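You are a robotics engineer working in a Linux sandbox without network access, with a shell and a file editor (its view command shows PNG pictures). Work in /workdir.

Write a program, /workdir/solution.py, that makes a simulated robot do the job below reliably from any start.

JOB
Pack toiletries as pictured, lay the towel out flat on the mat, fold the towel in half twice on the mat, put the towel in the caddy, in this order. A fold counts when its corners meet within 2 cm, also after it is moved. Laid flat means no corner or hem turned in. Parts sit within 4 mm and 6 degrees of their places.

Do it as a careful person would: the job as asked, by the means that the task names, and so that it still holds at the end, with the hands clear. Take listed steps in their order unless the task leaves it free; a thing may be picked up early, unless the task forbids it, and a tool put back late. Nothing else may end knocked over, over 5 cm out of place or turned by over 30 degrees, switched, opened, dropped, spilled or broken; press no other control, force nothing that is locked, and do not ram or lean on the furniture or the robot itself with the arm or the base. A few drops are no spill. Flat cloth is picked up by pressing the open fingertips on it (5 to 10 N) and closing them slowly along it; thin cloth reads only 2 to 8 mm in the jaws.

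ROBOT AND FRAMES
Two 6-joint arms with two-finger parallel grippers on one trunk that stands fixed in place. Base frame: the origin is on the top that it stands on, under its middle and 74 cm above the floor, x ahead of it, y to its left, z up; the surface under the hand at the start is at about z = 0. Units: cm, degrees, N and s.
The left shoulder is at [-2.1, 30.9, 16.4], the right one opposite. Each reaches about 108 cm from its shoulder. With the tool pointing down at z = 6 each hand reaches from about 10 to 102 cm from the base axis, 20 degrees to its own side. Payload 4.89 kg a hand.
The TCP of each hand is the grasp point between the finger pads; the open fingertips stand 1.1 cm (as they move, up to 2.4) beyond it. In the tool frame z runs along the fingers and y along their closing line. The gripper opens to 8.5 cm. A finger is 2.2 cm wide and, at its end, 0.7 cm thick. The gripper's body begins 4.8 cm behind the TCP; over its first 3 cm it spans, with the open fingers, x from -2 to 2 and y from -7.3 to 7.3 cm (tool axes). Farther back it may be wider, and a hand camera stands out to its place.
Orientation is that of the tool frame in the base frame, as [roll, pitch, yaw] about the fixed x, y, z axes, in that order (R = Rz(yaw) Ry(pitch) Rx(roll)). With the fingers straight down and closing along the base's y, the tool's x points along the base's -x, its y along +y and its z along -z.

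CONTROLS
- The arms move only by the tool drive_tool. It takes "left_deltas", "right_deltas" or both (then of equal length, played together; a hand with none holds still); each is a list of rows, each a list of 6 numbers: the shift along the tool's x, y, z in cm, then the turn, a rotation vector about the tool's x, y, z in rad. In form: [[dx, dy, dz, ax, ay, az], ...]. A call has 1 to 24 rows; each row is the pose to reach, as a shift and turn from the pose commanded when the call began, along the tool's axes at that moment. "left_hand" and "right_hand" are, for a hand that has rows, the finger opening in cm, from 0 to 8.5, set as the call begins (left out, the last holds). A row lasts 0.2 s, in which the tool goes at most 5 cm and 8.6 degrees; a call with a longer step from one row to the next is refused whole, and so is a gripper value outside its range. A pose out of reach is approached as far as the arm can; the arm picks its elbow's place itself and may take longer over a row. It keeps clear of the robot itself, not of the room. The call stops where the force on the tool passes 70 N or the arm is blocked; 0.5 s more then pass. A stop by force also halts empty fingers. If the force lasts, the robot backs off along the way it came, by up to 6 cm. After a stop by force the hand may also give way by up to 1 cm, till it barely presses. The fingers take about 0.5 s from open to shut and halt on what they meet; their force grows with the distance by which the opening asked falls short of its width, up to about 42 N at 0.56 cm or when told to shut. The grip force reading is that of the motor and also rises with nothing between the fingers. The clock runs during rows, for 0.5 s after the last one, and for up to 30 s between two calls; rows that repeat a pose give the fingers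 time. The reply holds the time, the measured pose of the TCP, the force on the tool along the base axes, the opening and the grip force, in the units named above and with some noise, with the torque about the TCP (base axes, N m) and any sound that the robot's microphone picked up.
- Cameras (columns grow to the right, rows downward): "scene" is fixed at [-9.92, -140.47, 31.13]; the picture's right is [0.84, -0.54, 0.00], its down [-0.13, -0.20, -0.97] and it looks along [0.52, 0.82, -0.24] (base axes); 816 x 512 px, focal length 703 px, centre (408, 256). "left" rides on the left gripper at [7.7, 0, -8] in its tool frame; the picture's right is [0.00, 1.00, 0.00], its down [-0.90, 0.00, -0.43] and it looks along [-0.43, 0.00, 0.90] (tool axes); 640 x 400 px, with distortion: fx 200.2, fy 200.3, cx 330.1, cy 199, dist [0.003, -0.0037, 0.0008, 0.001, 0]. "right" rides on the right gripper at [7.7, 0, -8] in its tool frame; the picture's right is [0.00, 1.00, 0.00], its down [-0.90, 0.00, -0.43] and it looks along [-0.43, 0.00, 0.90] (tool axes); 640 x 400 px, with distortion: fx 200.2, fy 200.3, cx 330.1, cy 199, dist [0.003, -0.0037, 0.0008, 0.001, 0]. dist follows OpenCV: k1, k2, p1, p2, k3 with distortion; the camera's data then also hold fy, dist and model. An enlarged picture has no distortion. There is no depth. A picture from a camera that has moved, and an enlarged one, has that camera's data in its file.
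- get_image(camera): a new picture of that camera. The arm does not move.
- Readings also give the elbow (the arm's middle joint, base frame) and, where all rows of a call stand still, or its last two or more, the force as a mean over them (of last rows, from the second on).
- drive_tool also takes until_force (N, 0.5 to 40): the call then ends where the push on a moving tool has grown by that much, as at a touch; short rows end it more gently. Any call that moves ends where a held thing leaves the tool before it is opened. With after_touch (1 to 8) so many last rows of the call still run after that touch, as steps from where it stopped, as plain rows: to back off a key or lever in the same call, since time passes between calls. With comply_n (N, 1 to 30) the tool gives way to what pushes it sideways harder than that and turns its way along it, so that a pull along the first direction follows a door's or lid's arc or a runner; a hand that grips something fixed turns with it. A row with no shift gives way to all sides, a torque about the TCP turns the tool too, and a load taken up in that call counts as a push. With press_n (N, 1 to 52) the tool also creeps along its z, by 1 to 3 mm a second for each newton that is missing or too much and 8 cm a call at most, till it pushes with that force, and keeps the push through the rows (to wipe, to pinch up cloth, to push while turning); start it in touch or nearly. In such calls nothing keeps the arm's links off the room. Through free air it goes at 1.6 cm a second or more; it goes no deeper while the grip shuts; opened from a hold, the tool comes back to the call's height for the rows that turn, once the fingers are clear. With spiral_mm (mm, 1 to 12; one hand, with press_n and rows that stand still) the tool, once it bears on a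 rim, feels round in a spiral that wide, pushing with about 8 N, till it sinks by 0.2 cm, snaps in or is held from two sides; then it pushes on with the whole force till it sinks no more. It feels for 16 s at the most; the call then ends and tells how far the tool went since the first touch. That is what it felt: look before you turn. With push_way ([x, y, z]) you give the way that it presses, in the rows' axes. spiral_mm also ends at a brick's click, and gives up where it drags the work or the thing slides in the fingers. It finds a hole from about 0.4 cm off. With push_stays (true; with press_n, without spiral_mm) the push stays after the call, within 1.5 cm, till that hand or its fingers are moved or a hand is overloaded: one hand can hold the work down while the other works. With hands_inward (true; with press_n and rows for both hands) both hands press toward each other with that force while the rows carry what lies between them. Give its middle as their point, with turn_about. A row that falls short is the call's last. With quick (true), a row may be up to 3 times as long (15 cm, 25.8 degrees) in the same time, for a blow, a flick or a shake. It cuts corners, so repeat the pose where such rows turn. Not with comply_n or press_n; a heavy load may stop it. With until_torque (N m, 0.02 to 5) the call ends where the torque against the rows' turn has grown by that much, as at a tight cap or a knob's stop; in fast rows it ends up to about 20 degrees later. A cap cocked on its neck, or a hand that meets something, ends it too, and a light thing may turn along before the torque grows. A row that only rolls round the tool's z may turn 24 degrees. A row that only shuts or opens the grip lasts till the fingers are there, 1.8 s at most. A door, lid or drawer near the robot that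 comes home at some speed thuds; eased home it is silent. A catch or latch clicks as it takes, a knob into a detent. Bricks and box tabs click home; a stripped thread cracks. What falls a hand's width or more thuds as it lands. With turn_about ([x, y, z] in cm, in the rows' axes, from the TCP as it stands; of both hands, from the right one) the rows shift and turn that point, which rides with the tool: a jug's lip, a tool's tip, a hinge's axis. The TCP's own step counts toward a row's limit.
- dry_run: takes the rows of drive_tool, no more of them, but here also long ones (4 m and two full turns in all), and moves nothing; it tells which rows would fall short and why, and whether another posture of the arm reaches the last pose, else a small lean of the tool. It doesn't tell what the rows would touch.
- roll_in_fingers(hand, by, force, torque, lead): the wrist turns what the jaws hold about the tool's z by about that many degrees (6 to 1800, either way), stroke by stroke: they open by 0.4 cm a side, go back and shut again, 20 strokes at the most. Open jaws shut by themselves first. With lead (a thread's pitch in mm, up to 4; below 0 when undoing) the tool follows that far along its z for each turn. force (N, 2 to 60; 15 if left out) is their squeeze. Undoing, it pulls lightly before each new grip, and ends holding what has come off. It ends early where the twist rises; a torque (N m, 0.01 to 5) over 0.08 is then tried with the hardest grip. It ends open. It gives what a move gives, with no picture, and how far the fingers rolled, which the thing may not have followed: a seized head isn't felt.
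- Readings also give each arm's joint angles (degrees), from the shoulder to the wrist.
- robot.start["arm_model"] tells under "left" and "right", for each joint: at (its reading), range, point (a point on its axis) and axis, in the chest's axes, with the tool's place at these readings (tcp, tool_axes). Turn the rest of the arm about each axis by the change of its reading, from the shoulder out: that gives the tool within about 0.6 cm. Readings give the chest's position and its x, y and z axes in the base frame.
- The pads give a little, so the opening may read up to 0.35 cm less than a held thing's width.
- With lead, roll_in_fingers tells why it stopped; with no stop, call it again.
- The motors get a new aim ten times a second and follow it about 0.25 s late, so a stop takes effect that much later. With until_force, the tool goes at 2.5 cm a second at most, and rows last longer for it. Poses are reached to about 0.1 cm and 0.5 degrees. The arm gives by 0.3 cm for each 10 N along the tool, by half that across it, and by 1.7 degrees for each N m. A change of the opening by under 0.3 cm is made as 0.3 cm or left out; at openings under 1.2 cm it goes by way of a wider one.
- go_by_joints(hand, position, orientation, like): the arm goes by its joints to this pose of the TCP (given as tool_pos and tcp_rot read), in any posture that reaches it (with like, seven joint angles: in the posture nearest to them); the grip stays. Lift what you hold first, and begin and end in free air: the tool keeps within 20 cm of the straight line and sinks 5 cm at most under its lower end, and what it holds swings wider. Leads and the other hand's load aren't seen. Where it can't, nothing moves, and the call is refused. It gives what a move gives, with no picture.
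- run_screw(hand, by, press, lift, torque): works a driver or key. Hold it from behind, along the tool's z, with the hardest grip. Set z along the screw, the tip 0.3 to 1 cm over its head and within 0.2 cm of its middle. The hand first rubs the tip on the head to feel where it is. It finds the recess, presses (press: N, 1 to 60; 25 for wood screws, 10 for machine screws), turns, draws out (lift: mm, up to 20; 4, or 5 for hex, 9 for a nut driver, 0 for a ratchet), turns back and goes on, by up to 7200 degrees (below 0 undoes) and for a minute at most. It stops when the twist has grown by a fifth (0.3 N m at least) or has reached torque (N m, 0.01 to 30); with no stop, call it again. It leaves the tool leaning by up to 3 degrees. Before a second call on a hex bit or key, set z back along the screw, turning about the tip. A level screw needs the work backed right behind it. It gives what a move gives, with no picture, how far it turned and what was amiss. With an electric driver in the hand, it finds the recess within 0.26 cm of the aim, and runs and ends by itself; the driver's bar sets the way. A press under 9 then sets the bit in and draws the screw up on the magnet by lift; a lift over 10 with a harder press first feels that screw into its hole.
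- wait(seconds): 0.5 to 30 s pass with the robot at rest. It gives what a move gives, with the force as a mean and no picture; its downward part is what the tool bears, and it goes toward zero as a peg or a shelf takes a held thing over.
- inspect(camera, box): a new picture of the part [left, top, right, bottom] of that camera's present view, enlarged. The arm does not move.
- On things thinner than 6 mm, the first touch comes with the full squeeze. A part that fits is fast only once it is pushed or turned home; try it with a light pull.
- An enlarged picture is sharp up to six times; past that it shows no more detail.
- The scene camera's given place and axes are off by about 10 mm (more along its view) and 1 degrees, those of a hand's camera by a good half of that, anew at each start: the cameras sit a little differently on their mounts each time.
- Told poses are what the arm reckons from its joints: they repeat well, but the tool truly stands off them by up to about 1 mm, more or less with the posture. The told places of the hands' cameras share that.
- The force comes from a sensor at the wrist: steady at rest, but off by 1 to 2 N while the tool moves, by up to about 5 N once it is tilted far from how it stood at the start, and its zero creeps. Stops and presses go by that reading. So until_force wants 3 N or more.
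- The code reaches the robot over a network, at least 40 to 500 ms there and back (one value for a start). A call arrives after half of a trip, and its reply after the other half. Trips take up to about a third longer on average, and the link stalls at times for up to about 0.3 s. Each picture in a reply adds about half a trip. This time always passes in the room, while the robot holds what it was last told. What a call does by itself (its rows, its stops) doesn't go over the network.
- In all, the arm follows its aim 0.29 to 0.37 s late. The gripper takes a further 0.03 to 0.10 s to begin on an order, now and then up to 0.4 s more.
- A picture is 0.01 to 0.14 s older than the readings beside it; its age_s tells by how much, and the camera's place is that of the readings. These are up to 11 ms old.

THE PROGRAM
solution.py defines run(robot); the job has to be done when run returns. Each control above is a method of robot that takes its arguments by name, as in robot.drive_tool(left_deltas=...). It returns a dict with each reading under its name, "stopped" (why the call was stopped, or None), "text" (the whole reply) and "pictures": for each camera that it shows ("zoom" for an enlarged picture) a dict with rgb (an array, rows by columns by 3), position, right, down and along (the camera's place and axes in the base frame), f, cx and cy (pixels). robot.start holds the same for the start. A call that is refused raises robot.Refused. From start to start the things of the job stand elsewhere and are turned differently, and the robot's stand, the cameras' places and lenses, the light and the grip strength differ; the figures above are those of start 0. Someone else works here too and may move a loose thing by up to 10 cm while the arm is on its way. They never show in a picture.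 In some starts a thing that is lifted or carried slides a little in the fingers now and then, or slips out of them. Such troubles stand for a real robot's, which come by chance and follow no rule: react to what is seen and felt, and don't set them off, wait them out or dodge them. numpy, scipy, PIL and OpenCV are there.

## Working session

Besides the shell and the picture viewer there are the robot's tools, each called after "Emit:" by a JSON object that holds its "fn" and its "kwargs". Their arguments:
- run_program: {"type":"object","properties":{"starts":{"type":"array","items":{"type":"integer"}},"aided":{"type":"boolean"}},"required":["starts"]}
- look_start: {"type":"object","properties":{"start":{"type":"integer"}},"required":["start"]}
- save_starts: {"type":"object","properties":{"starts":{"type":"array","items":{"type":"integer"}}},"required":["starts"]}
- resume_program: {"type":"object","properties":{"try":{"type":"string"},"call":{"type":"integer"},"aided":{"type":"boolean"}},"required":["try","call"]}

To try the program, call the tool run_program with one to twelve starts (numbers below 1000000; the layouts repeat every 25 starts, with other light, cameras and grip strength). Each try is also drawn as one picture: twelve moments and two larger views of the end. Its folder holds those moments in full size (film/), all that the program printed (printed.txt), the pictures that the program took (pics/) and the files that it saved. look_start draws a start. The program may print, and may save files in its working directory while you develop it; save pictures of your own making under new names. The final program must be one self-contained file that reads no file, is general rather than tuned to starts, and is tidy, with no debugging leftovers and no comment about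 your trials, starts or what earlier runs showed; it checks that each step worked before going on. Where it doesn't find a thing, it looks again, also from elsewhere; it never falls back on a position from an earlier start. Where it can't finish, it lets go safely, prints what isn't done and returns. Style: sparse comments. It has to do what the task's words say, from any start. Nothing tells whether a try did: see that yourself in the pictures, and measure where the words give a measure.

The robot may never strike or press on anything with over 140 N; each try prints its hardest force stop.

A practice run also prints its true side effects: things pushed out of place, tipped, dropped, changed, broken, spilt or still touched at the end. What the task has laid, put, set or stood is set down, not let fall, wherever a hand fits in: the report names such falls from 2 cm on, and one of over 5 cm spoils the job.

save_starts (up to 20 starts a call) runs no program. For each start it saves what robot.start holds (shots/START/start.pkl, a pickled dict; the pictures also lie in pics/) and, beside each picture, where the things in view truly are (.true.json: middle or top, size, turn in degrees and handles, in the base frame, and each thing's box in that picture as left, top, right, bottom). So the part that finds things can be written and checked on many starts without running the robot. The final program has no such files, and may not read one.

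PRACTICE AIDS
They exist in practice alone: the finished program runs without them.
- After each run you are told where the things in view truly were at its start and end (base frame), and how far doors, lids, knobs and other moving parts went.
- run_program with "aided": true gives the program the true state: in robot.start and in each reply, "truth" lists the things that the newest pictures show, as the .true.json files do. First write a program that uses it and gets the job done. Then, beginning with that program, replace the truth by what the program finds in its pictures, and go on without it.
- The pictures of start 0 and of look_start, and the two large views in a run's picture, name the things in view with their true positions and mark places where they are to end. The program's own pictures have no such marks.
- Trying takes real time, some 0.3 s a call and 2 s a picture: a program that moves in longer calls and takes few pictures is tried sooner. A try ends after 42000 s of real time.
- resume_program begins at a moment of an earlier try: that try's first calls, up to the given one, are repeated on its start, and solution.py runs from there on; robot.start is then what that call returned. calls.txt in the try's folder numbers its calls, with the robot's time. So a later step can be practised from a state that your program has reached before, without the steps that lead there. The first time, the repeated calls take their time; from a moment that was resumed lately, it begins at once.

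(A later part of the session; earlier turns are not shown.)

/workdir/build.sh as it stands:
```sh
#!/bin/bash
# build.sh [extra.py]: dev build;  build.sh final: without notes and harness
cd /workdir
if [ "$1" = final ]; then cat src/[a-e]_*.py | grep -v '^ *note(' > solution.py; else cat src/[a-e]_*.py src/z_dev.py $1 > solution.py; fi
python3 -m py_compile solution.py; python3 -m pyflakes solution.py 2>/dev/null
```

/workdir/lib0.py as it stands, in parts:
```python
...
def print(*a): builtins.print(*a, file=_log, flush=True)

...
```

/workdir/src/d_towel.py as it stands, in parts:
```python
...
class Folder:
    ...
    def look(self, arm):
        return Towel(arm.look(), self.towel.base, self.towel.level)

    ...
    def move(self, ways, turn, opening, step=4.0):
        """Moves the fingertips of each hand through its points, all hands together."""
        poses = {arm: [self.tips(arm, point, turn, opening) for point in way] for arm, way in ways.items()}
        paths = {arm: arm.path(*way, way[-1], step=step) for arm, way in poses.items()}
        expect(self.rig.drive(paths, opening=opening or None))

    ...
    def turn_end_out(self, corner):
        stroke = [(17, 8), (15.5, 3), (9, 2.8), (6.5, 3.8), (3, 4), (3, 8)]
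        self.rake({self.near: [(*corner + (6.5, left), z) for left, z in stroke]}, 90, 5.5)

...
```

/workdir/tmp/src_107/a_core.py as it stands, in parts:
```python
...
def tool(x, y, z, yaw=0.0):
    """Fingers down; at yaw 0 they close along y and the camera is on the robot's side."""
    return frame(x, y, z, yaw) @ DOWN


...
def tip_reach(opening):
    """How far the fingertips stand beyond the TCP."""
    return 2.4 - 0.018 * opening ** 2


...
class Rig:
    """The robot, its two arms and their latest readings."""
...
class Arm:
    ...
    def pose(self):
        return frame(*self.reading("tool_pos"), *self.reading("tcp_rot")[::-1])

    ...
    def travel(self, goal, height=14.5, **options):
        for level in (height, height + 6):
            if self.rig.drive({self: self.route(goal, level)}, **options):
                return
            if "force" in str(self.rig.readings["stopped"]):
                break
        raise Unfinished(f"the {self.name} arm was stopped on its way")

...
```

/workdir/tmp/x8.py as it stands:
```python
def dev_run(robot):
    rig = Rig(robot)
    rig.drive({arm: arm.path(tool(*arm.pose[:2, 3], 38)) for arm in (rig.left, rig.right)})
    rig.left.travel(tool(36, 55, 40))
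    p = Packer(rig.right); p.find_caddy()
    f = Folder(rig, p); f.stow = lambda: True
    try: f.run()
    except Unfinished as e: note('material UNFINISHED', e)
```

View /workdir/tmp/m.jpg

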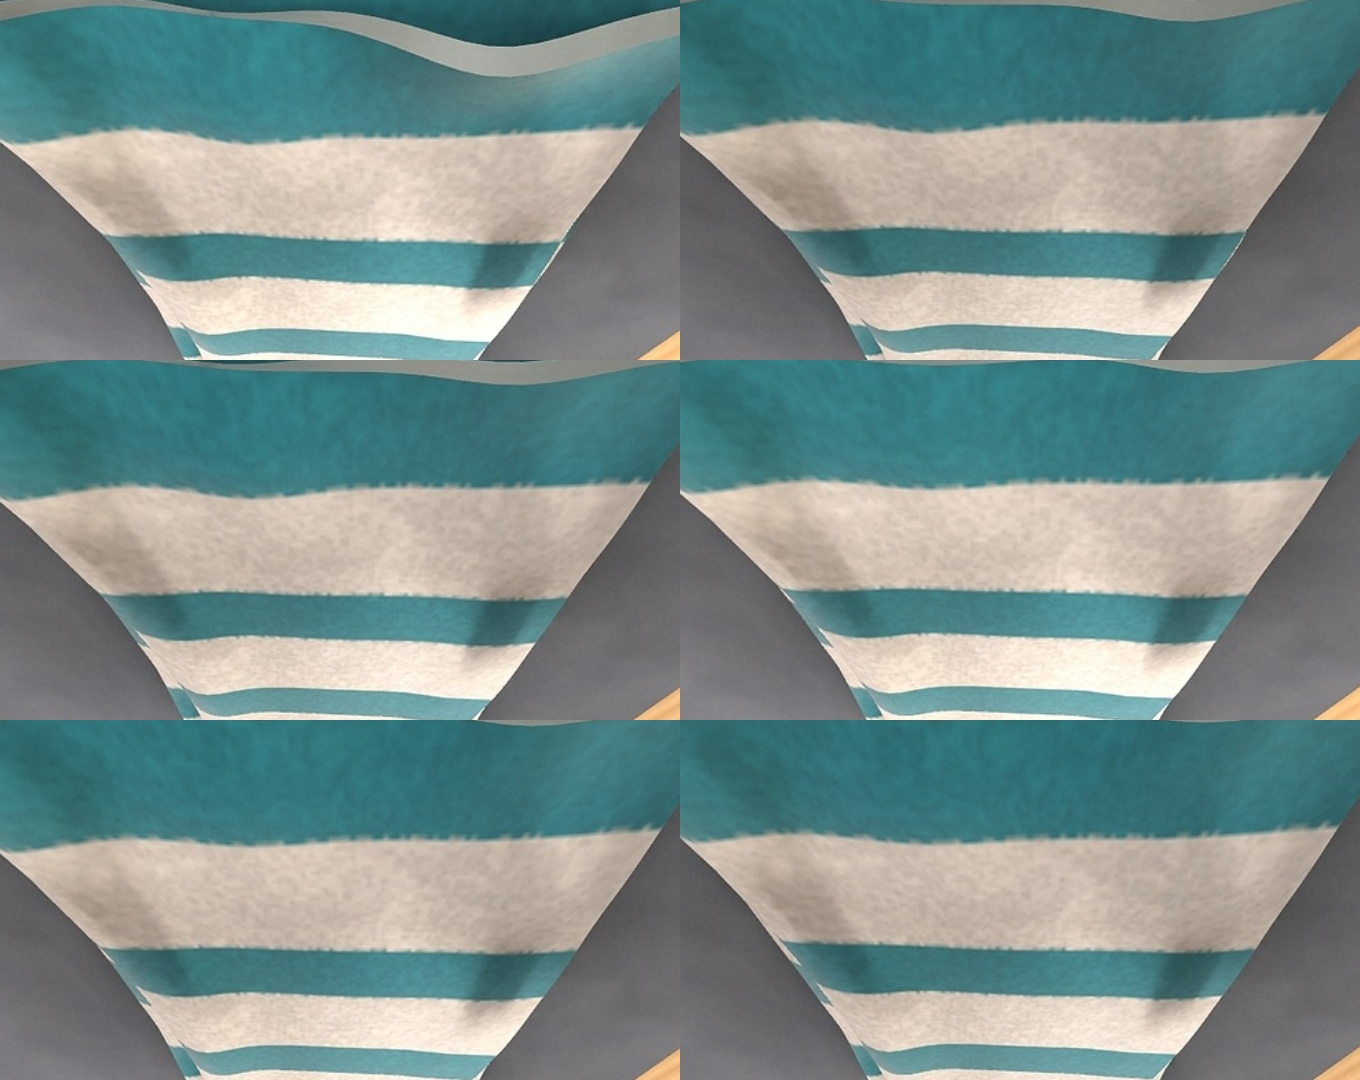

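```bash
cd /workdir && cat > tmp/pat.py <<'E'
def dev_run(robot):
    rig = Rig(robot)
    arm = min((rig.left, rig.right), key=lambda a: a.pose[2, 3])
    def state(tag):
        v = arm.look(); c = np.array(SPY.all['towel']['own_corners']); print(tag, c.tolist(), SPY.all['towel']['top_z']); return c, v
    c, v = state('first')
    x, y, z = c[1]
    def pic(k):
        arm.travel(tool(x + 6, y + 3, 9, 90), 10, opening=8.5)
        c, v = state('after'); cv2.imwrite(f'a{k}.jpg', arm.look((x + 6, y + 3, 2)).rgb[..., ::-1].astype(np.uint8))
    pic(0)
    X, OP = 8, 2.5
    stroke = [(17, 8), (15.5, 3), (9, 2.8), (6.5, 3.8), (3, 4), (3, 8)]
    P = [tool(x + X, y - 0.9 + l, z + tip_reach(OP), 90) for l, z in stroke]
    arm.move(P[0], opening=OP)
    arm.move(*P, step=0.9)
    pic(1)
E
./build.sh tmp/pat.py
```

```text
(no output)
```

Emit:
{"fn": "resume_program", "kwargs": {"try": "107_start322", "call": 218, "aided": true}}

```text
start 322: the program ran to its end; ended at 516 s after 10 calls; force stops 0; side effects: none; picture: runs/112_start322/film.png
truly, at the start (base frame, cm): caddy middle [33.6, -51.5, 1.6], turned -89.0 degrees; soap dish middle [27.7, -28.7, 1.3], turned -88.0 degrees; pink soap middle [36.2, -28.4, 1.6], turned -83.0 degrees; travel shampoo middle [42.4, -36.4, 5.1], turned 2.0 degrees; soap dish lid middle [44.5, -28.2, 1.5], turned -88.0 degrees; shampoo cap middle [31.4, -36.7, 1.3], turned 92.0 degrees; towel middle [37.8, 19.6, 0.4], its own corners [[24.6, 42.9, 0.8], [23.2, -1.1, 0.4], [50.7, -3.1, 0.4], [50.7, 39.8, 1.3]], 100% lying open; mat top [38.5, 7.0, 0.2], turned -90.0 degrees; caddy top [28.9, -51.6, 0.4], turned -89.0 degrees; caddy leaflet middle [64.6, -42.0, 13.3], turned -90.0 degrees; white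 toiletry tray middle [36.3, -30.9, 0.6], turned -88.0 degrees
truly, at the end (base frame, cm): caddy middle [33.6, -51.6, 1.6], turned -89.0 degrees; soap dish middle [46.3, -47.5, 1.3], turned -89.0 degrees; pink soap middle [46.3, -47.5, 2.0], turned -89.0 degrees; travel shampoo middle [46.5, -57.0, 5.1], turned -89.0 degrees; soap dish lid middle [46.3, -47.5, 2.6], turned -89.0 degrees; shampoo cap middle [46.5, -57.0, 9.5], turned 93.0 degrees; towel middle [35.8, -0.7, 1.3], its own corners [[28.6, -10.4, 2.4], [30.0, -11.0, 0.4], [30.0, -11.5, 1.0], [29.1, -11.8, 1.7]], 29% lying open; mat top [38.5, 7.0, 0.2], turned -90.0 degrees; caddy top [28.9, -51.7, 0.4], turned -89.0 degrees; white toiletry tray middle [36.3, -31.0, 0.6], turned -88.0 degrees; caddy leaflet middle [64.6, -42.0, 13.3], turned -90.0 degrees
first [[29.7, 1.0, 3.0], [30.0, -11.0, 0.5], [30.0, -11.5, 1.4], [29.3, 0.2, 4.9]] 5.2
after [[29.7, 1.0, 3.0], [30.0, -11.0, 0.5], [30.0, -11.5, 1.4], [29.3, 0.2, 4.9]] 5.2
after [[28.6, -10.4, 2.4], [30.0, -11.0, 0.4], [30.0, -11.5, 1.0], [29.1, -11.8, 1.7]] 3.5
```

```bash
cd /workdir && python3 -c "
import cv2,numpy as np
a=[cv2.resize(cv2.imread(f'runs/112_start322/a{k}.jpg'),(880,550))[60:500,100:780] for k in range(2)]
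cv2.imwrite('tmp/m.jpg',np.hstack(a))"
```

```text
(no output)
```

View /workdir/tmp/m.jpg

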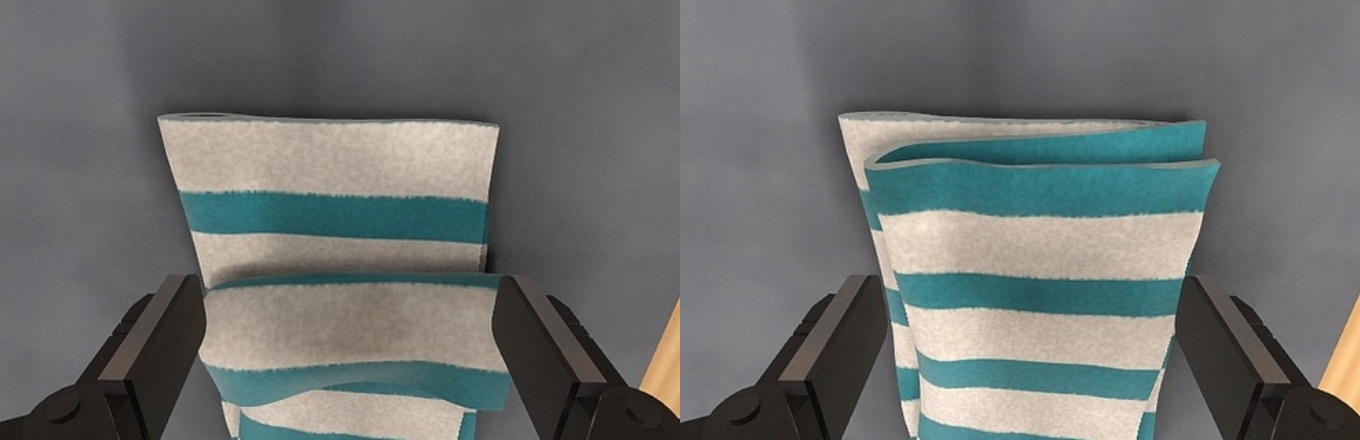

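```bash
cd /workdir && sed -i 's/(\*corner + (6.5, left), z) for left, z in stroke\]}, 90, 5.5)/(*corner + (7.5, left), z) for left, z in stroke]}, 90, 2.5)/' src/d_towel.py && grep -n "7.5, left" src/d_towel.py; ./build.sh tmp/x8.py; cat s2.py
```

```text
380:        self.rake({self.near: [(*corner + (7.5, left), z) for left, z in stroke]}, 90, 2.5)
# s2.py RUN: offsets (c0)(c2)(c3) from c1 in the towel's own axes (x toward fold-1 crease, y toward fold-2 crease)
import sys,glob,re,ast,numpy as np
f=lambda v:'(%.1f %.1f)'%tuple(v[:2])
def rot(e,a): a=np.radians(a); return e[:,:2]@np.array([[np.cos(a),-np.sin(a)],[np.sin(a),np.cos(a)]])
for d in sorted(glob.glob('runs/%s_*'%sys.argv[1]),key=lambda s:int(s.split('start')[1].split('_')[0])):
    out=[d.split('start')[1]+':']; prev=None; c=None; cad=None
    for l in open(d+'/log.txt'):
        m=re.match(r'(\d+) ',l)
        if m: n=m.group(1)
        if l.startswith('      = towel'): c=np.array(ast.literal_eval(l[l.index('[['):l.index(']]')+2])); top=l[l.index(']]')+2:].split()[0]
        if l.startswith('      = caddy ['): cad=ast.literal_eval(l[l.index('['):l.index(']')+1])
        s=None
        if c is not None:
            if '# STAGE once' in l: s=f'once {f(c[3]-c[0])}{f(c[2]-c[1])}'
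            m=re.search('# STAGE (twice|stowed)',l)
            if m:
                e=rot(c-c[1],dict(twice=0,stowed=-90)[m.group(1)])
                s=('twice' if 'twice' in l else 'END')+f' {f(e[0])}{f(e[2])}{f(e[3])} ={max(np.linalg.norm((a-b)[:2]) for a in c for b in c):.1f} t{top}'
                if 'stowed' in l: s+=' c1'+f(c[1]-cad)
        elif re.search('STAGE (once|twice|stowed)',l): s=l.split()[2]
        if '# STAGE flat' in l: out.append('f')
        if s and s!=prev: out.append(f'@{n} '+s); prev=s
        elif s: out.append('.')
        if re.search(r'^\d+ pinch',l) and "'press_n'" in l: out.append('p'+re.search(r' o=(\S+)',l).group(1))
        if 'STAGE scooped' in l: out.append('s'+l.split()[3])
        if 'SETBACK' in l: out.append(f'SB@{n}:'+l.split()[2].split(':')[0])
        if 'UNFINISHED' in l or 'Error' in l: out.append(l.strip()[:70])
        if 'STOP' in l and 'touch' not in l: out.append(f'STOP@{n}')
        if 'out of reach' in l: out.append(f'REACH@{n}')
        if '# TAG' in l: out.append(l.split('TAG')[1].strip())
    print(*out)
```

Emit:
{"fn": "run_program", "kwargs": {"starts": [300,302,310,311,317,318,321,322,405,406,410,411], "aided": true}}

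```text
start 300: the program ran to its end; ended at 187 s after 78 calls; force stops 0; side effects: none; picture: runs/113_start300/film.png
truly, at the start (base frame, cm): caddy middle [29.4, -91.4, 1.6], turned -90.0 degrees; soap dish middle [29.2, -68.5, 1.3], turned -92.0 degrees; pink soap middle [37.7, -68.8, 1.6], turned -87.0 degrees; travel shampoo middle [43.5, -77.0, 5.1], turned -2.0 degrees; soap dish lid middle [46.0, -69.0, 1.5], turned -92.0 degrees; shampoo cap middle [32.5, -76.7, 1.3], turned 88.0 degrees; towel middle [33.1, -20.3, 0.4], its own corners [[21.3, 3.8, 0.3], [17.3, -40.1, 0.5], [44.6, -43.6, 0.4], [48.3, -0.3, 0.3]], 100% lying open; mat top [38.5, -33.0, 0.2], turned -90.0 degrees; caddy top [24.7, -91.4, 0.4], turned -90.0 degrees; mosquito trap middle [47.0, 4.5, 6.8], turned -90.0 degrees; white toiletry tray middle [37.7, -71.3, 0.6], turned -92.0 degrees; emergency lantern middle [47.3, 16.4, 7.5], turned -90.0 degrees; green lead middle [32.0, 13.8, 0.2]; yellow lead middle [22.5, 10.3, 0.2]; wifi router middle [48.1, 27.8, 7.3], turned -90.0 degrees; caddy leaflet middle [64.6, -82.0, 13.3], turned -90.0 degrees
truly, at the end (base frame, cm): caddy middle [29.4, -91.4, 1.6], turned -90.0 degrees; soap dish middle [29.2, -68.5, 1.3], turned -92.0 degrees; pink soap middle [37.7, -68.8, 1.6], turned -87.0 degrees; travel shampoo middle [43.5, -77.0, 5.1], turned -2.0 degrees; soap dish lid middle [46.0, -69.0, 1.5], turned -92.0 degrees; shampoo cap middle [32.5, -76.7, 1.3], turned 88.0 degrees; towel middle [35.4, -40.7, 1.3], its own corners [[29.0, -50.5, 2.3], [29.3, -51.0, 0.4], [29.0, -51.6, 1.0], [29.8, -52.2, 1.5]], 27% lying open; mat top [38.5, -33.0, 0.2], turned -90.0 degrees; caddy top [24.7, -91.4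, 0.4], turned -90.0 degrees; charging chart middle [63.9, 39.0, 18.7], turned -90.0 degrees; battery pack middle [47.1, 61.2, 6.9], turned -90.0 degrees; wifi router middle [48.1, 27.8, 7.3], turned -90.0 degrees; green small plug middle [34.2, 28.5, 0.5], turned 0.0 degrees; green wide plug middle [29.8, 28.7, 0.5], turned 0.0 degrees; yellow small plug middle [24.7, 24.2, 0.6], turned 0.0 degrees; emergency lantern middle [47.3, 16.4, 7.5], turned -90.0 degrees

start 302: the program ran to its end; ended at 189 s after 77 calls; force stops 0; side effects: none; picture: runs/113_start302/film.png
truly, at the start (base frame, cm): caddy middle [32.4, -62.6, 1.6], turned -88.0 degrees; soap dish middle [29.8, -39.4, 1.3], turned -90.0 degrees; pink soap middle [38.3, -39.4, 1.6], turned -85.0 degrees; travel shampoo middle [44.3, -47.5, 5.1], turned 0.0 degrees; soap dish lid middle [46.6, -39.4, 1.5], turned -90.0 degrees; shampoo cap middle [33.3, -47.5, 1.3], turned 90.0 degrees; towel middle [38.0, 10.5, 0.4], its own corners [[29.3, 35.7, 0.7], [20.0, -7.4, 0.4], [46.8, -14.0, 0.4], [54.9, 29.1, 1.0]], 100% lying open; mat top [38.5, -3.0, 0.2], turned -90.0 degrees; caddy top [27.7, -62.7, 0.4], turned -88.0 degrees
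truly, at the end (base frame, cm): caddy middle [32.4, -62.6, 1.6], turned -88.0 degrees; soap dish middle [29.8, -39.4, 1.3], turned -90.0 degrees; pink soap middle [38.3, -39.4, 1.6], turned -85.0 degrees; travel shampoo middle [44.3, -47.5, 5.1], turned 0.0 degrees; soap dish lid middle [46.6, -39.4, 1.5], turned -90.0 degrees; shampoo cap middle [33.3, -47.5, 1.3], turned 90.0 degrees; towel middle [35.8, -11.2, 1.4], its own corners [[29.7, -21.2, 2.2], [29.8, -21.3, 0.4], [29.4, -22.1, 1.0], [30.1, -22.2, 1.5]], 27% lying open; mat top [38.5, -3.0, 0.2], turned -90.0 degrees; caddy top [27.7, -62.7, 0.4], turned -88.0 degrees; emergency lantern middle [47.3, 46.4, 7.5], turned -90.0 degrees; mosquito trap middle [46.3, 34.8, 6.8], turned -84.0 degrees; wifi router middle [48.1, 57.8, 7.3], turned -90.0 degrees; green lead middle [32.0, 43.8, 0.2]; green small plug middle [34.2, 58.5, 0.5], turned 0.0 degrees; yellow lead middle [22.5, 40.3, 0.2]; yellow wide plug middle [20.3, 54.2, 0.5], turned 0.0 degrees

start 310: the program ran to its end; ended at 195 s after 79 calls; force stops 0; side effects: none; picture: runs/113_start310/film.png
truly, at the start (base frame, cm): caddy middle [33.9, -93.4, 1.6], turned -89.0 degrees; soap dish middle [32.1, -69.2, 1.3], turned -90.0 degrees; pink soap middle [40.6, -69.3, 1.6], turned -85.0 degrees; travel shampoo middle [46.6, -77.4, 5.1], turned 0.0 degrees; soap dish lid middle [48.9, -69.3, 1.5], turned -90.0 degrees; shampoo cap middle [35.6, -77.4, 1.3], turned 90.0 degrees; towel middle [31.8, -20.9, 0.4], its own corners [[19.0, 2.7, 0.6], [16.7, -41.3, 0.4], [44.2, -43.8, 0.4], [46.3, -0.2, 0.3]], 100% lying open; mat top [38.5, -33.0, 0.2], turned -90.0 degrees; caddy top [29.2, -93.5, 0.4], turned -89.0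 degrees; mosquito trap middle [47.0, 4.5, 6.8], turned -90.0 degrees; emergency lantern middle [47.3, 16.4, 7.5], turned -90.0 degrees; green lead middle [32.0, 13.8, 0.2]; wifi router middle [48.1, 27.8, 7.3], turned -90.0 degrees; white toiletry tray middle [40.6, -71.8, 0.6], turned -90.0 degrees; yellow lead middle [22.5, 10.3, 0.2]; green small plug middle [34.2, 28.5, 0.5], turned 0.0 degrees
truly, at the end (base frame, cm): caddy middle [33.9, -93.4, 1.6], turned -89.0 degrees; soap dish middle [32.1, -69.2, 1.3], turned -90.0 degrees; pink soap middle [40.6, -69.3, 1.6], turned -85.0 degrees; travel shampoo middle [46.6, -77.4, 5.1], turned 0.0 degrees; soap dish lid middle [48.9, -69.3, 1.5], turned -90.0 degrees; shampoo cap middle [35.6, -77.4, 1.3], turned 90.0 degrees; towel middle [35.2, -40.7, 1.4], its own corners [[29.0, -50.5, 2.2], [29.0, -50.9, 0.4], [28.7, -51.6, 1.0], [29.3, -51.8, 1.6]], 28% lying open; mat top [38.5, -33.0, 0.2], turned -90.0 degrees; caddy top [29.2, -93.5, 0.4], turned -89.0 degrees; charging chart middle [63.9, 39.0, 18.7], turned -90.0 degrees; wifi router middle [48.1, 27.8, 7.3], turned -90.0 degrees; green small plug middle [34.2, 28.5, 0.5], turned 0.0 degrees; green wide plug middle [29.8, 28.7, 0.5], turned 0.0 degrees; yellow small plug middle [24.7, 24.2, 0.6], turned 0.0 degrees; emergency lantern middle [47.3, 16.4, 7.5], turned -90.0 degrees; mosquito trap middle [47.0, 4.5, 6.8], turned -90.0 degrees

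start 311: the program ran to its end; ended at 183 s after 82 calls; force stops 0; side effects: none; picture: runs/113_start311/film.png
truly, at the start (base frame, cm): caddy middle [36.2, -42.0, 1.6], turned -91.0 degrees; soap dish middle [31.5, -18.5, 1.3], turned -90.0 degrees; pink soap middle [40.0, -18.5, 1.6], turned -85.0 degrees; travel shampoo middle [46.0, -26.6, 5.1], turned 0.0 degrees; soap dish lid middle [48.3, -18.5, 1.5], turned -90.0 degrees; shampoo cap middle [35.0, -26.6, 1.3], turned 90.0 degrees; towel middle [39.2, 30.2, 0.4], its own corners [[28.8, 53.8, 0.6], [22.9, 10.6, 0.4], [50.3, 6.9, 0.4], [54.8, 50.3, 0.9]], 100% lying open; mat top [38.5, 17.0, 0.2], turned -90.0 degrees; caddy top [31.5, -41.9, 0.4], turned -91.0 degrees; caddy leaflet middle [64.6, -32.0, 13.3], turned -90.0 degrees; white toiletry tray middle [40.0, -21.0, 0.6], turned -90.0 degrees
truly, at the end (base frame, cm): caddy middle [36.2, -42.0, 1.6], turned -91.0 degrees; soap dish middle [31.5, -18.5, 1.3], turned -90.0 degrees; pink soap middle [40.0, -18.5, 1.6], turned -85.0 degrees; travel shampoo middle [46.0, -26.6, 5.1], turned 0.0 degrees; soap dish lid middle [48.3, -18.5, 1.5], turned -90.0 degrees; shampoo cap middle [35.0, -26.6, 1.3], turned 90.0 degrees; towel middle [35.4, 6.3, 1.4], its own corners [[28.7, -3.2, 2.6], [28.4, -3.0, 0.4], [28.2, -3.5, 1.0], [28.7, -4.3, 1.4]], 27% lying open; mat top [38.5, 17.0, 0.2], turned -90.0 degrees; caddy top [31.5, -41.9, 0.4], turned -91.0 degrees; caddy leaflet middle [64.6, -32.0, 13.3], turned -90.0 degrees; white toiletry tray middle [40.0, -21.0, 0.6], turned -90.0 degrees; mosquito trap middle [47.1, 54.8, 6.8], turned -90.0 degrees

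start 317: the program ran to its end; ended at 209 s after 81 calls; force stops 0; side effects: none; picture: runs/113_start317/film.png
truly, at the start (base frame, cm): caddy middle [34.6, -91.5, 1.6], turned -93.0 degrees; soap dish middle [31.5, -68.5, 1.3], turned -90.0 degrees; pink soap middle [40.0, -68.5, 1.6], turned -85.0 degrees; travel shampoo middle [46.0, -76.6, 5.1], turned 0.0 degrees; soap dish lid middle [48.3, -68.5, 1.5], turned -90.0 degrees; shampoo cap middle [35.0, -76.6, 1.3], turned 90.0 degrees; towel middle [33.9, -18.8, 0.4], its own corners [[19.5, 3.6, 0.7], [20.9, -40.5, 0.4], [48.5, -40.1, 0.4], [45.4, 1.9, 1.4]], 100% lying open; mat top [38.5, -33.0, 0.2], turned -90.0 degrees; caddy top [29.9, -91.3, 0.4], turned -93.0 degrees; mosquito trap middle [46.2, 6.6, 6.8], turned -98.0 degrees; emergency lantern middle [47.3, 16.4, 7.5], turned -90.0 degrees; white toiletry tray middle [40.0, -71.0, 0.6], turned -90.0 degrees; wifi router middle [48.1, 27.8, 7.3], turned -90.0 degrees; green lead middle [32.0, 13.8, 0.2]
truly, at the end (base frame, cm): caddy middle [34.6, -91.5, 1.6], turned -93.0 degrees; soap dish middle [31.5, -68.5, 1.3], turned -90.0 degrees; pink soap middle [40.0, -68.5, 1.6], turned -85.0 degrees; travel shampoo middle [46.0, -76.6, 5.1], turned 0.0 degrees; soap dish lid middle [48.3, -68.5, 1.5], turned -90.0 degrees; shampoo cap middle [35.0, -76.6, 1.3], turned 90.0 degrees; towel middle [36.0, -41.0, 1.3], its own corners [[30.0, -51.2, 2.2], [30.2, -51.3, 0.4], [30.5, -51.9, 0.9], [30.2, -52.0, 1.7]], 28% lying open; mat top [38.5, -33.0, 0.2], turned -90.0 degrees; caddy top [29.9, -91.3, 0.4], turned -93.0 degrees; charging chart middle [63.9, 39.0, 18.7], turned -90.0 degrees; wifi router middle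 [48.1, 27.8, 7.3], turned -90.0 degrees; green small plug middle [34.2, 28.5, 0.5], turned 0.0 degrees; green wide plug middle [29.8, 28.7, 0.5], turned 0.0 degrees; yellow small plug middle [24.7, 24.2, 0.6], turned 0.0 degrees; emergency lantern middle [47.3, 16.4, 7.5], turned -90.0 degrees; yellow wide plug middle [20.3, 24.2, 0.5], turned 0.0 degrees

start 318: the program ran to its end; ended at 168 s after 76 calls; force stops 0; side effects: none; picture: runs/113_start318/film.png
truly, at the start (base frame, cm): caddy middle [35.4, -42.8, 1.6], turned -89.0 degrees; soap dish middle [31.5, -18.5, 1.3], turned -90.0 degrees; pink soap middle [40.0, -18.5, 1.6], turned -85.0 degrees; travel shampoo middle [46.0, -26.6, 5.1], turned 0.0 degrees; soap dish lid middle [48.3, -18.5, 1.5], turned -90.0 degrees; shampoo cap middle [35.0, -26.6, 1.3], turned 90.0 degrees; towel middle [40.7, 28.3, 0.4], its own corners [[27.9, 51.4, 0.3], [26.2, 7.4, 0.4], [53.8, 5.9, 0.4], [54.7, 49.0, 1.9]], 100% lying open; mat top [38.5, 17.0, 0.2], turned -90.0 degrees; caddy top [30.7, -42.9, 0.4], turned -89.0 degrees; caddy leaflet middle [64.4, -32.4, 13.3], turned -90.0 degrees; white toiletry tray middle [40.0, -21.0, 0.6], turned -90.0 degrees
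truly, at the end (base frame, cm): caddy middle [35.4, -42.8, 1.6], turned -89.0 degrees; soap dish middle [31.5, -18.5, 1.3], turned -90.0 degrees; pink soap middle [40.0, -18.5, 1.6], turned -85.0 degrees; travel shampoo middle [46.0, -26.6, 5.1], turned 0.0 degrees; soap dish lid middle [48.3, -18.5, 1.5], turned -90.0 degrees; shampoo cap middle [35.0, -26.6, 1.3], turned 90.0 degrees; towel middle [35.6, 8.8, 1.4], its own corners [[29.0, -1.1, 2.1], [29.4, -1.6, 0.4], [29.7, -2.0, 1.0], [30.2, -2.6, 1.5]], 27% lying open; mat top [38.5, 17.0, 0.2], turned -90.0 degrees; caddy top [30.7, -42.9, 0.4], turned -89.0 degrees; caddy leaflet middle [64.4, -32.4, 13.3], turned -90.0 degrees; white toiletry tray middle [40.0, -21.0, 0.6], turned -90.0 degrees; mosquito trap middle [47.0, 54.5, 6.8], turned -90.0 degrees

start 321: the program ran to its end; ended at 209 s after 79 calls; force stops 0; side effects: none; picture: runs/113_start321/film.png
truly, at the start (base frame, cm): caddy middle [31.5, -92.5, 1.6], turned -88.0 degrees; soap dish middle [28.0, -69.1, 1.3], turned -87.0 degrees; pink soap middle [36.5, -68.7, 1.6], turned -82.0 degrees; travel shampoo middle [42.9, -76.5, 5.1], turned 3.0 degrees; soap dish lid middle [44.8, -68.3, 1.5], turned -87.0 degrees; shampoo cap middle [31.9, -77.0, 1.3], turned 93.0 degrees; towel middle [33.7, -21.5, 0.4], its own corners [[20.0, 1.6, 0.7], [19.4, -42.5, 0.4], [46.9, -44.0, 0.4], [47.5, -0.2, 0.7]], 100% lying open; mat top [38.5, -33.0, 0.2], turned -90.0 degrees; caddy top [26.8, -92.7, 0.4], turned -88.0 degrees; mosquito trap middle [47.0, 4.5, 6.8], turned -90.0 degrees; emergency lantern middle [47.3, 16.4, 7.5], turned -90.0 degrees; green lead middle [32.0, 13.8, 0.2]; wifi router middle [48.1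, 27.8, 7.3], turned -90.0 degrees; yellow lead middle [22.5, 10.3, 0.2]; white toiletry tray middle [36.7, -71.2, 0.6], turned -87.0 degrees; green small plug middle [34.2, 28.5, 0.5], turned 0.0 degrees
truly, at the end (base frame, cm): caddy middle [31.5, -92.5, 1.6], turned -88.0 degrees; soap dish middle [28.0, -69.1, 1.3], turned -87.0 degrees; pink soap middle [36.5, -68.7, 1.6], turned -82.0 degrees; travel shampoo middle [42.9, -76.5, 5.1], turned 3.0 degrees; soap dish lid middle [44.8, -68.3, 1.5], turned -87.0 degrees; shampoo cap middle [31.9, -77.0, 1.3], turned 93.0 degrees; towel middle [36.0, -40.7, 1.4], its own corners [[29.9, -50.5, 2.2], [30.2, -51.3, 0.4], [29.9, -51.9, 1.0], [30.3, -51.9, 1.6]], 28% lying open; mat top [38.5, -33.0, 0.2], turned -90.0 degrees; caddy top [26.8, -92.7, 0.4], turned -88.0 degrees; charging chart middle [63.9, 39.0, 18.7], turned -90.0 degrees; wifi router middle [48.1, 27.8, 7.3], turned -90.0 degrees; green small plug middle [34.2, 28.5, 0.5], turned 0.0 degrees; green wide plug middle [29.8, 28.7, 0.5], turned 0.0 degrees; yellow small plug middle [24.7, 24.2, 0.6], turned 0.0 degrees; emergency lantern middle [47.3, 16.4, 7.5], turned -90.0 degrees; mosquito trap middle [47.0, 4.5, 6.8], turned -90.0 degrees

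start 322: the program ran to its end; ended at 191 s after 78 calls; force stops 0; side effects: none; picture: runs/113_start322/film.png
truly, at the start (base frame, cm): caddy middle [33.6, -51.5, 1.6], turned -89.0 degrees; soap dish middle [27.7, -28.7, 1.3], turned -88.0 degrees; pink soap middle [36.2, -28.4, 1.6], turned -83.0 degrees; travel shampoo middle [42.4, -36.4, 5.1], turned 2.0 degrees; soap dish lid middle [44.5, -28.2, 1.5], turned -88.0 degrees; shampoo cap middle [31.4, -36.7, 1.3], turned 92.0 degrees; towel middle [37.8, 19.6, 0.4], its own corners [[24.6, 42.9, 0.8], [23.2, -1.1, 0.4], [50.7, -3.1, 0.4], [50.7, 39.8, 1.3]], 100% lying open; mat top [38.5, 7.0, 0.2], turned -90.0 degrees; caddy top [28.9, -51.6, 0.4], turned -89.0 degrees; caddy leaflet middle [64.6, -42.0, 13.3], turned -90.0 degrees; white toiletry tray middle [36.3, -30.9, 0.6], turned -88.0 degrees
truly, at the end (base frame, cm): caddy middle [33.6, -51.5, 1.6], turned -89.0 degrees; soap dish middle [27.7, -28.7, 1.3], turned -88.0 degrees; pink soap middle [36.2, -28.4, 1.6], turned -83.0 degrees; travel shampoo middle [42.4, -36.4, 5.1], turned 2.0 degrees; soap dish lid middle [44.5, -28.2, 1.5], turned -88.0 degrees; shampoo cap middle [31.4, -36.7, 1.3], turned 92.0 degrees; towel middle [36.4, -0.6, 1.4], its own corners [[30.6, -10.1, 2.5], [30.0, -10.9, 0.5], [30.0, -11.5, 1.2], [31.3, -11.8, 1.7]], 28% lying open; mat top [38.5, 7.0, 0.2], turned -90.0 degrees; caddy top [28.9, -51.6, 0.4], turned -89.0 degrees; caddy leaflet middle [64.6, -42.0, 13.3], turned -90.0 degrees; white toiletry tray middle [36.3, -30.9, 0.6], turned -88.0 degrees; mosquito trap middle [46.9, 44.6, 6.8], turned -91.0 degrees

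start 405: the program ran to its end; ended at 175 s after 75 calls; force stops 0; side effects: none; picture: runs/113_start405/film.png
truly, at the start (base frame, cm): caddy middle [36.5, -41.8, 1.6], turned -90.0 degrees; soap dish middle [31.5, -18.5, 1.3], turned -90.0 degrees; pink soap middle [40.0, -18.5, 1.6], turned -85.0 degrees; travel shampoo middle [46.0, -26.6, 5.1], turned 0.0 degrees; soap dish lid middle [48.3, -18.5, 1.5], turned -90.0 degrees; shampoo cap middle [35.0, -26.6, 1.3], turned 90.0 degrees; towel middle [32.9, 29.8, 0.4], its own corners [[20.5, 53.7, 0.5], [17.4, 9.7, 0.5], [44.8, 6.7, 0.4], [47.3, 49.9, 0.4]], 100% lying open; mat top [38.5, 17.0, 0.2], turned -90.0 degrees; caddy top [31.8, -41.8, 0.4], turned -90.0 degrees; caddy leaflet middle [64.7, -31.9, 13.3], turned -90.0 degrees; white toiletry tray middle [40.0, -21.0, 0.6], turned -90.0 degrees; mosquito trap middle [47.0, 54.5, 6.8], turned -90.0 degrees
truly, at the end (base frame, cm): caddy middle [36.5, -41.8, 1.6], turned -90.0 degrees; soap dish middle [31.5, -18.5, 1.3], turned -90.0 degrees; pink soap middle [40.0, -18.5, 1.6], turned -85.0 degrees; travel shampoo middle [46.0, -26.6, 5.1], turned 0.0 degrees; soap dish lid middle [48.3, -18.5, 1.5], turned -90.0 degrees; shampoo cap middle [35.0, -26.6, 1.3], turned 90.0 degrees; towel middle [35.9, 9.1, 1.4], its own corners [[30.3, -1.2, 2.3], [30.0, -1.3, 0.4], [29.4, -1.9, 1.0], [30.6, -2.0, 1.7]], 28% lying open; mat top [38.5, 17.0, 0.2], turned -90.0 degrees; caddy top [31.8, -41.8, 0.4], turned -90.0 degrees; caddy leaflet middle [64.7, -31.9, 13.3], turned -90.0 degrees; white toiletry tray middle [40.0, -21.0, 0.6], turned -90.0 degrees; mosquito trap middle [47.0, 54.5, 6.8], turned -90.0 degrees

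start 406: the program ran to its end; ended at 180 s after 79 calls; force stops 0; side effects: none; picture: runs/113_start406/film.png
truly, at the start (base frame, cm): caddy middle [34.5, -92.2, 1.6], turned -89.0 degrees; soap dish middle [30.7, -69.4, 1.3], turned -89.0 degrees; pink soap middle [39.2, -69.3, 1.6], turned -84.0 degrees; travel shampoo middle [45.3, -77.4, 5.1], turned 1.0 degrees; soap dish lid middle [47.5, -69.3, 1.5], turned -89.0 degrees; shampoo cap middle [34.3, -77.5, 1.3], turned 91.0 degrees; towel middle [34.6, -21.3, 0.4], its own corners [[21.6, 2.2, 1.0], [19.6, -41.8, 0.4], [47.1, -44.2, 0.4], [49.1, -0.2, 0.3]], 100% lying open; mat top [38.5, -33.0, 0.2], turned -90.0 degrees; caddy top [29.8, -92.3, 0.4], turned -89.0 degrees; mosquito trap middle [47.0, 4.5, 6.8], turned -90.0 degrees; emergency lantern middle [47.3, 16.4, 7.5], turned -90.0 degrees; green lead middle [32.0, 13.8, 0.2]; wifi router middle [48.1, 27.8, 7.3], turned -90.0 degrees; yellow lead middle [22.5, 10.3, 0.2]; white toiletry tray middle [39.2, -71.8, 0.6], turned -89.0 degrees; green small plug middle [34.2, 28.5, 0.5], turned 0.0 degrees
truly, at the end (base frame, cm): caddy middle [34.5, -92.2, 1.6], turned -89.0 degrees; soap dish middle [30.7, -69.4, 1.3], turned -89.0 degrees; pink soap middle [39.2, -69.3, 1.6], turned -84.0 degrees; travel shampoo middle [45.3, -77.4, 5.1], turned 1.0 degrees; soap dish lid middle [47.5, -69.3, 1.5], turned -89.0 degrees; shampoo cap middle [34.3, -77.5, 1.3], turned 91.0 degrees; towel middle [36.3, -41.6, 1.4], its own corners [[30.4, -51.8, 2.2], [30.3, -51.8, 0.4], [30.4, -52.7, 1.1], [30.7, -53.0, 1.6]], 27% lying open; mat top [38.5, -33.0, 0.2], turned -90.0 degrees; caddy top [29.8, -92.3, 0.4], turned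 -89.0 degrees; charging chart middle [63.9, 39.0, 18.7], turned -90.0 degrees; wifi router middle [48.1, 27.8, 7.3], turned -90.0 degrees; green small plug middle [34.2, 28.5, 0.5], turned 0.0 degrees; green wide plug middle [29.8, 28.7, 0.5], turned 0.0 degrees; yellow small plug middle [24.7, 24.2, 0.6], turned 0.0 degrees; emergency lantern middle [47.3, 16.4, 7.5], turned -90.0 degrees; mosquito trap middle [47.0, 4.5, 6.8], turned -90.0 degrees

start 410: the program ran to its end; ended at 206 s after 79 calls; force stops 0; side effects: none; picture: runs/113_start410/film.png
truly, at the start (base frame, cm): caddy middle [33.9, -93.4, 1.6], turned -89.0 degrees; soap dish middle [32.1, -69.2, 1.3], turned -90.0 degrees; pink soap middle [40.6, -69.3, 1.6], turned -85.0 degrees; travel shampoo middle [46.6, -77.4, 5.1], turned 0.0 degrees; soap dish lid middle [48.9, -69.3, 1.5], turned -90.0 degrees; shampoo cap middle [35.6, -77.4, 1.3], turned 90.0 degrees; towel middle [31.8, -20.9, 0.4], its own corners [[19.0, 2.7, 0.6], [16.7, -41.3, 0.4], [44.2, -43.8, 0.4], [46.3, -0.2, 0.3]], 100% lying open; mat top [38.5, -33.0, 0.2], turned -90.0 degrees; caddy top [29.2, -93.5, 0.4], turned -89.0 degrees; mosquito trap middle [47.0, 4.5, 6.8], turned -90.0 degrees; emergency lantern middle [47.3, 16.4, 7.5], turned -90.0 degrees; green lead middle [32.0, 13.8, 0.2]; yellow lead middle [22.5, 10.3, 0.2]; white toiletry tray middle [40.6, -71.8, 0.6], turned -90.0 degrees
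truly, at the end (base frame, cm): caddy middle [33.9, -93.4, 1.6], turned -89.0 degrees; soap dish middle [32.1, -69.2, 1.3], turned -90.0 degrees; pink soap middle [40.6, -69.3, 1.6], turned -85.0 degrees; travel shampoo middle [46.6, -77.4, 5.1], turned 0.0 degrees; soap dish lid middle [48.9, -69.3, 1.5], turned -90.0 degrees; shampoo cap middle [35.6, -77.4, 1.3], turned 90.0 degrees; towel middle [35.2, -40.8, 1.4], its own corners [[29.7, -51.0, 2.2], [28.9, -51.0, 0.4], [28.6, -51.7, 1.1], [29.6, -51.9, 1.6]], 28% lying open; mat top [38.5, -33.0, 0.2], turned -90.0 degrees; caddy top [29.2, -93.5, 0.4], turned -89.0 degrees; charging chart middle [63.9, 39.0, 18.7], turned -90.0 degrees; battery pack middle [47.1, 61.2, 6.9], turned -90.0 degrees; wifi router middle [48.1, 27.8, 7.3], turned -90.0 degrees; green small plug middle [34.2, 28.5, 0.5], turned 0.0 degrees; green wide plug middle [29.8, 28.7, 0.5], turned 0.0 degrees; yellow small plug middle [24.7, 24.2, 0.6], turned 0.0 degrees; emergency lantern middle [47.3, 16.4, 7.5], turned -90.0 degrees

start 411: the program ran to its end; ended at 446 s after 160 calls; force stops 0; side effects: none; picture: runs/113_start411/film.png
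truly, at the start (base frame, cm): caddy middle [36.2, -41.9, 1.6], turned -91.0 degrees; soap dish middle [31.5, -18.5, 1.3], turned -90.0 degrees; pink soap middle [40.0, -18.5, 1.6], turned -85.0 degrees; travel shampoo middle [46.0, -26.6, 5.1], turned 0.0 degrees; soap dish lid middle [48.3, -18.5, 1.5], turned -90.0 degrees; shampoo cap middle [35.0, -26.6, 1.3], turned 90.0 degrees; towel middle [39.2, 30.2, 0.4], its own corners [[28.7, 53.8, 0.6], [22.9, 10.6, 0.4], [50.3, 7.0, 0.4], [54.8, 50.3, 0.9]], 100% lying open; mat top [38.5, 17.0, 0.2], turned -90.0 degrees; caddy top [31.5, -41.9, 0.4], turned -91.0 degrees; caddy leaflet middle [64.6, -32.0, 13.3], turned -90.0 degrees; white toiletry tray middle [40.0, -21.0, 0.6], turned -90.0 degrees
truly, at the end (base frame, cm): caddy middle [36.2, -41.9, 1.6], turned -91.0 degrees; soap dish middle [31.5, -18.5, 1.3], turned -90.0 degrees; pink soap middle [40.0, -18.5, 1.6], turned -85.0 degrees; travel shampoo middle [46.0, -26.6, 5.1], turned 0.0 degrees; soap dish lid middle [48.3, -18.5, 1.5], turned -90.0 degrees; shampoo cap middle [35.0, -26.6, 1.3], turned 90.0 degrees; towel middle [32.6, 18.5, 1.2], its own corners [[32.8, 41.2, 0.4], [28.8, -1.9, 0.5], [28.8, -2.6, 1.3], [28.7, 39.3, 0.4]], 38% lying open; mat top [38.5, 17.0, 0.2], turned -90.0 degrees; white toiletry tray middle [40.0, -21.0, 0.6], turned -90.0 degrees; mosquito trap middle [47.0, 54.8, 6.8], turned -90.0 degrees; yellow lead middle [22.5, 60.3, 0.2]; green lead middle [32.0, 63.8, 0.2]; emergency lantern middle [47.3, 66.4, 7.5], turned -90.0 degrees
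```

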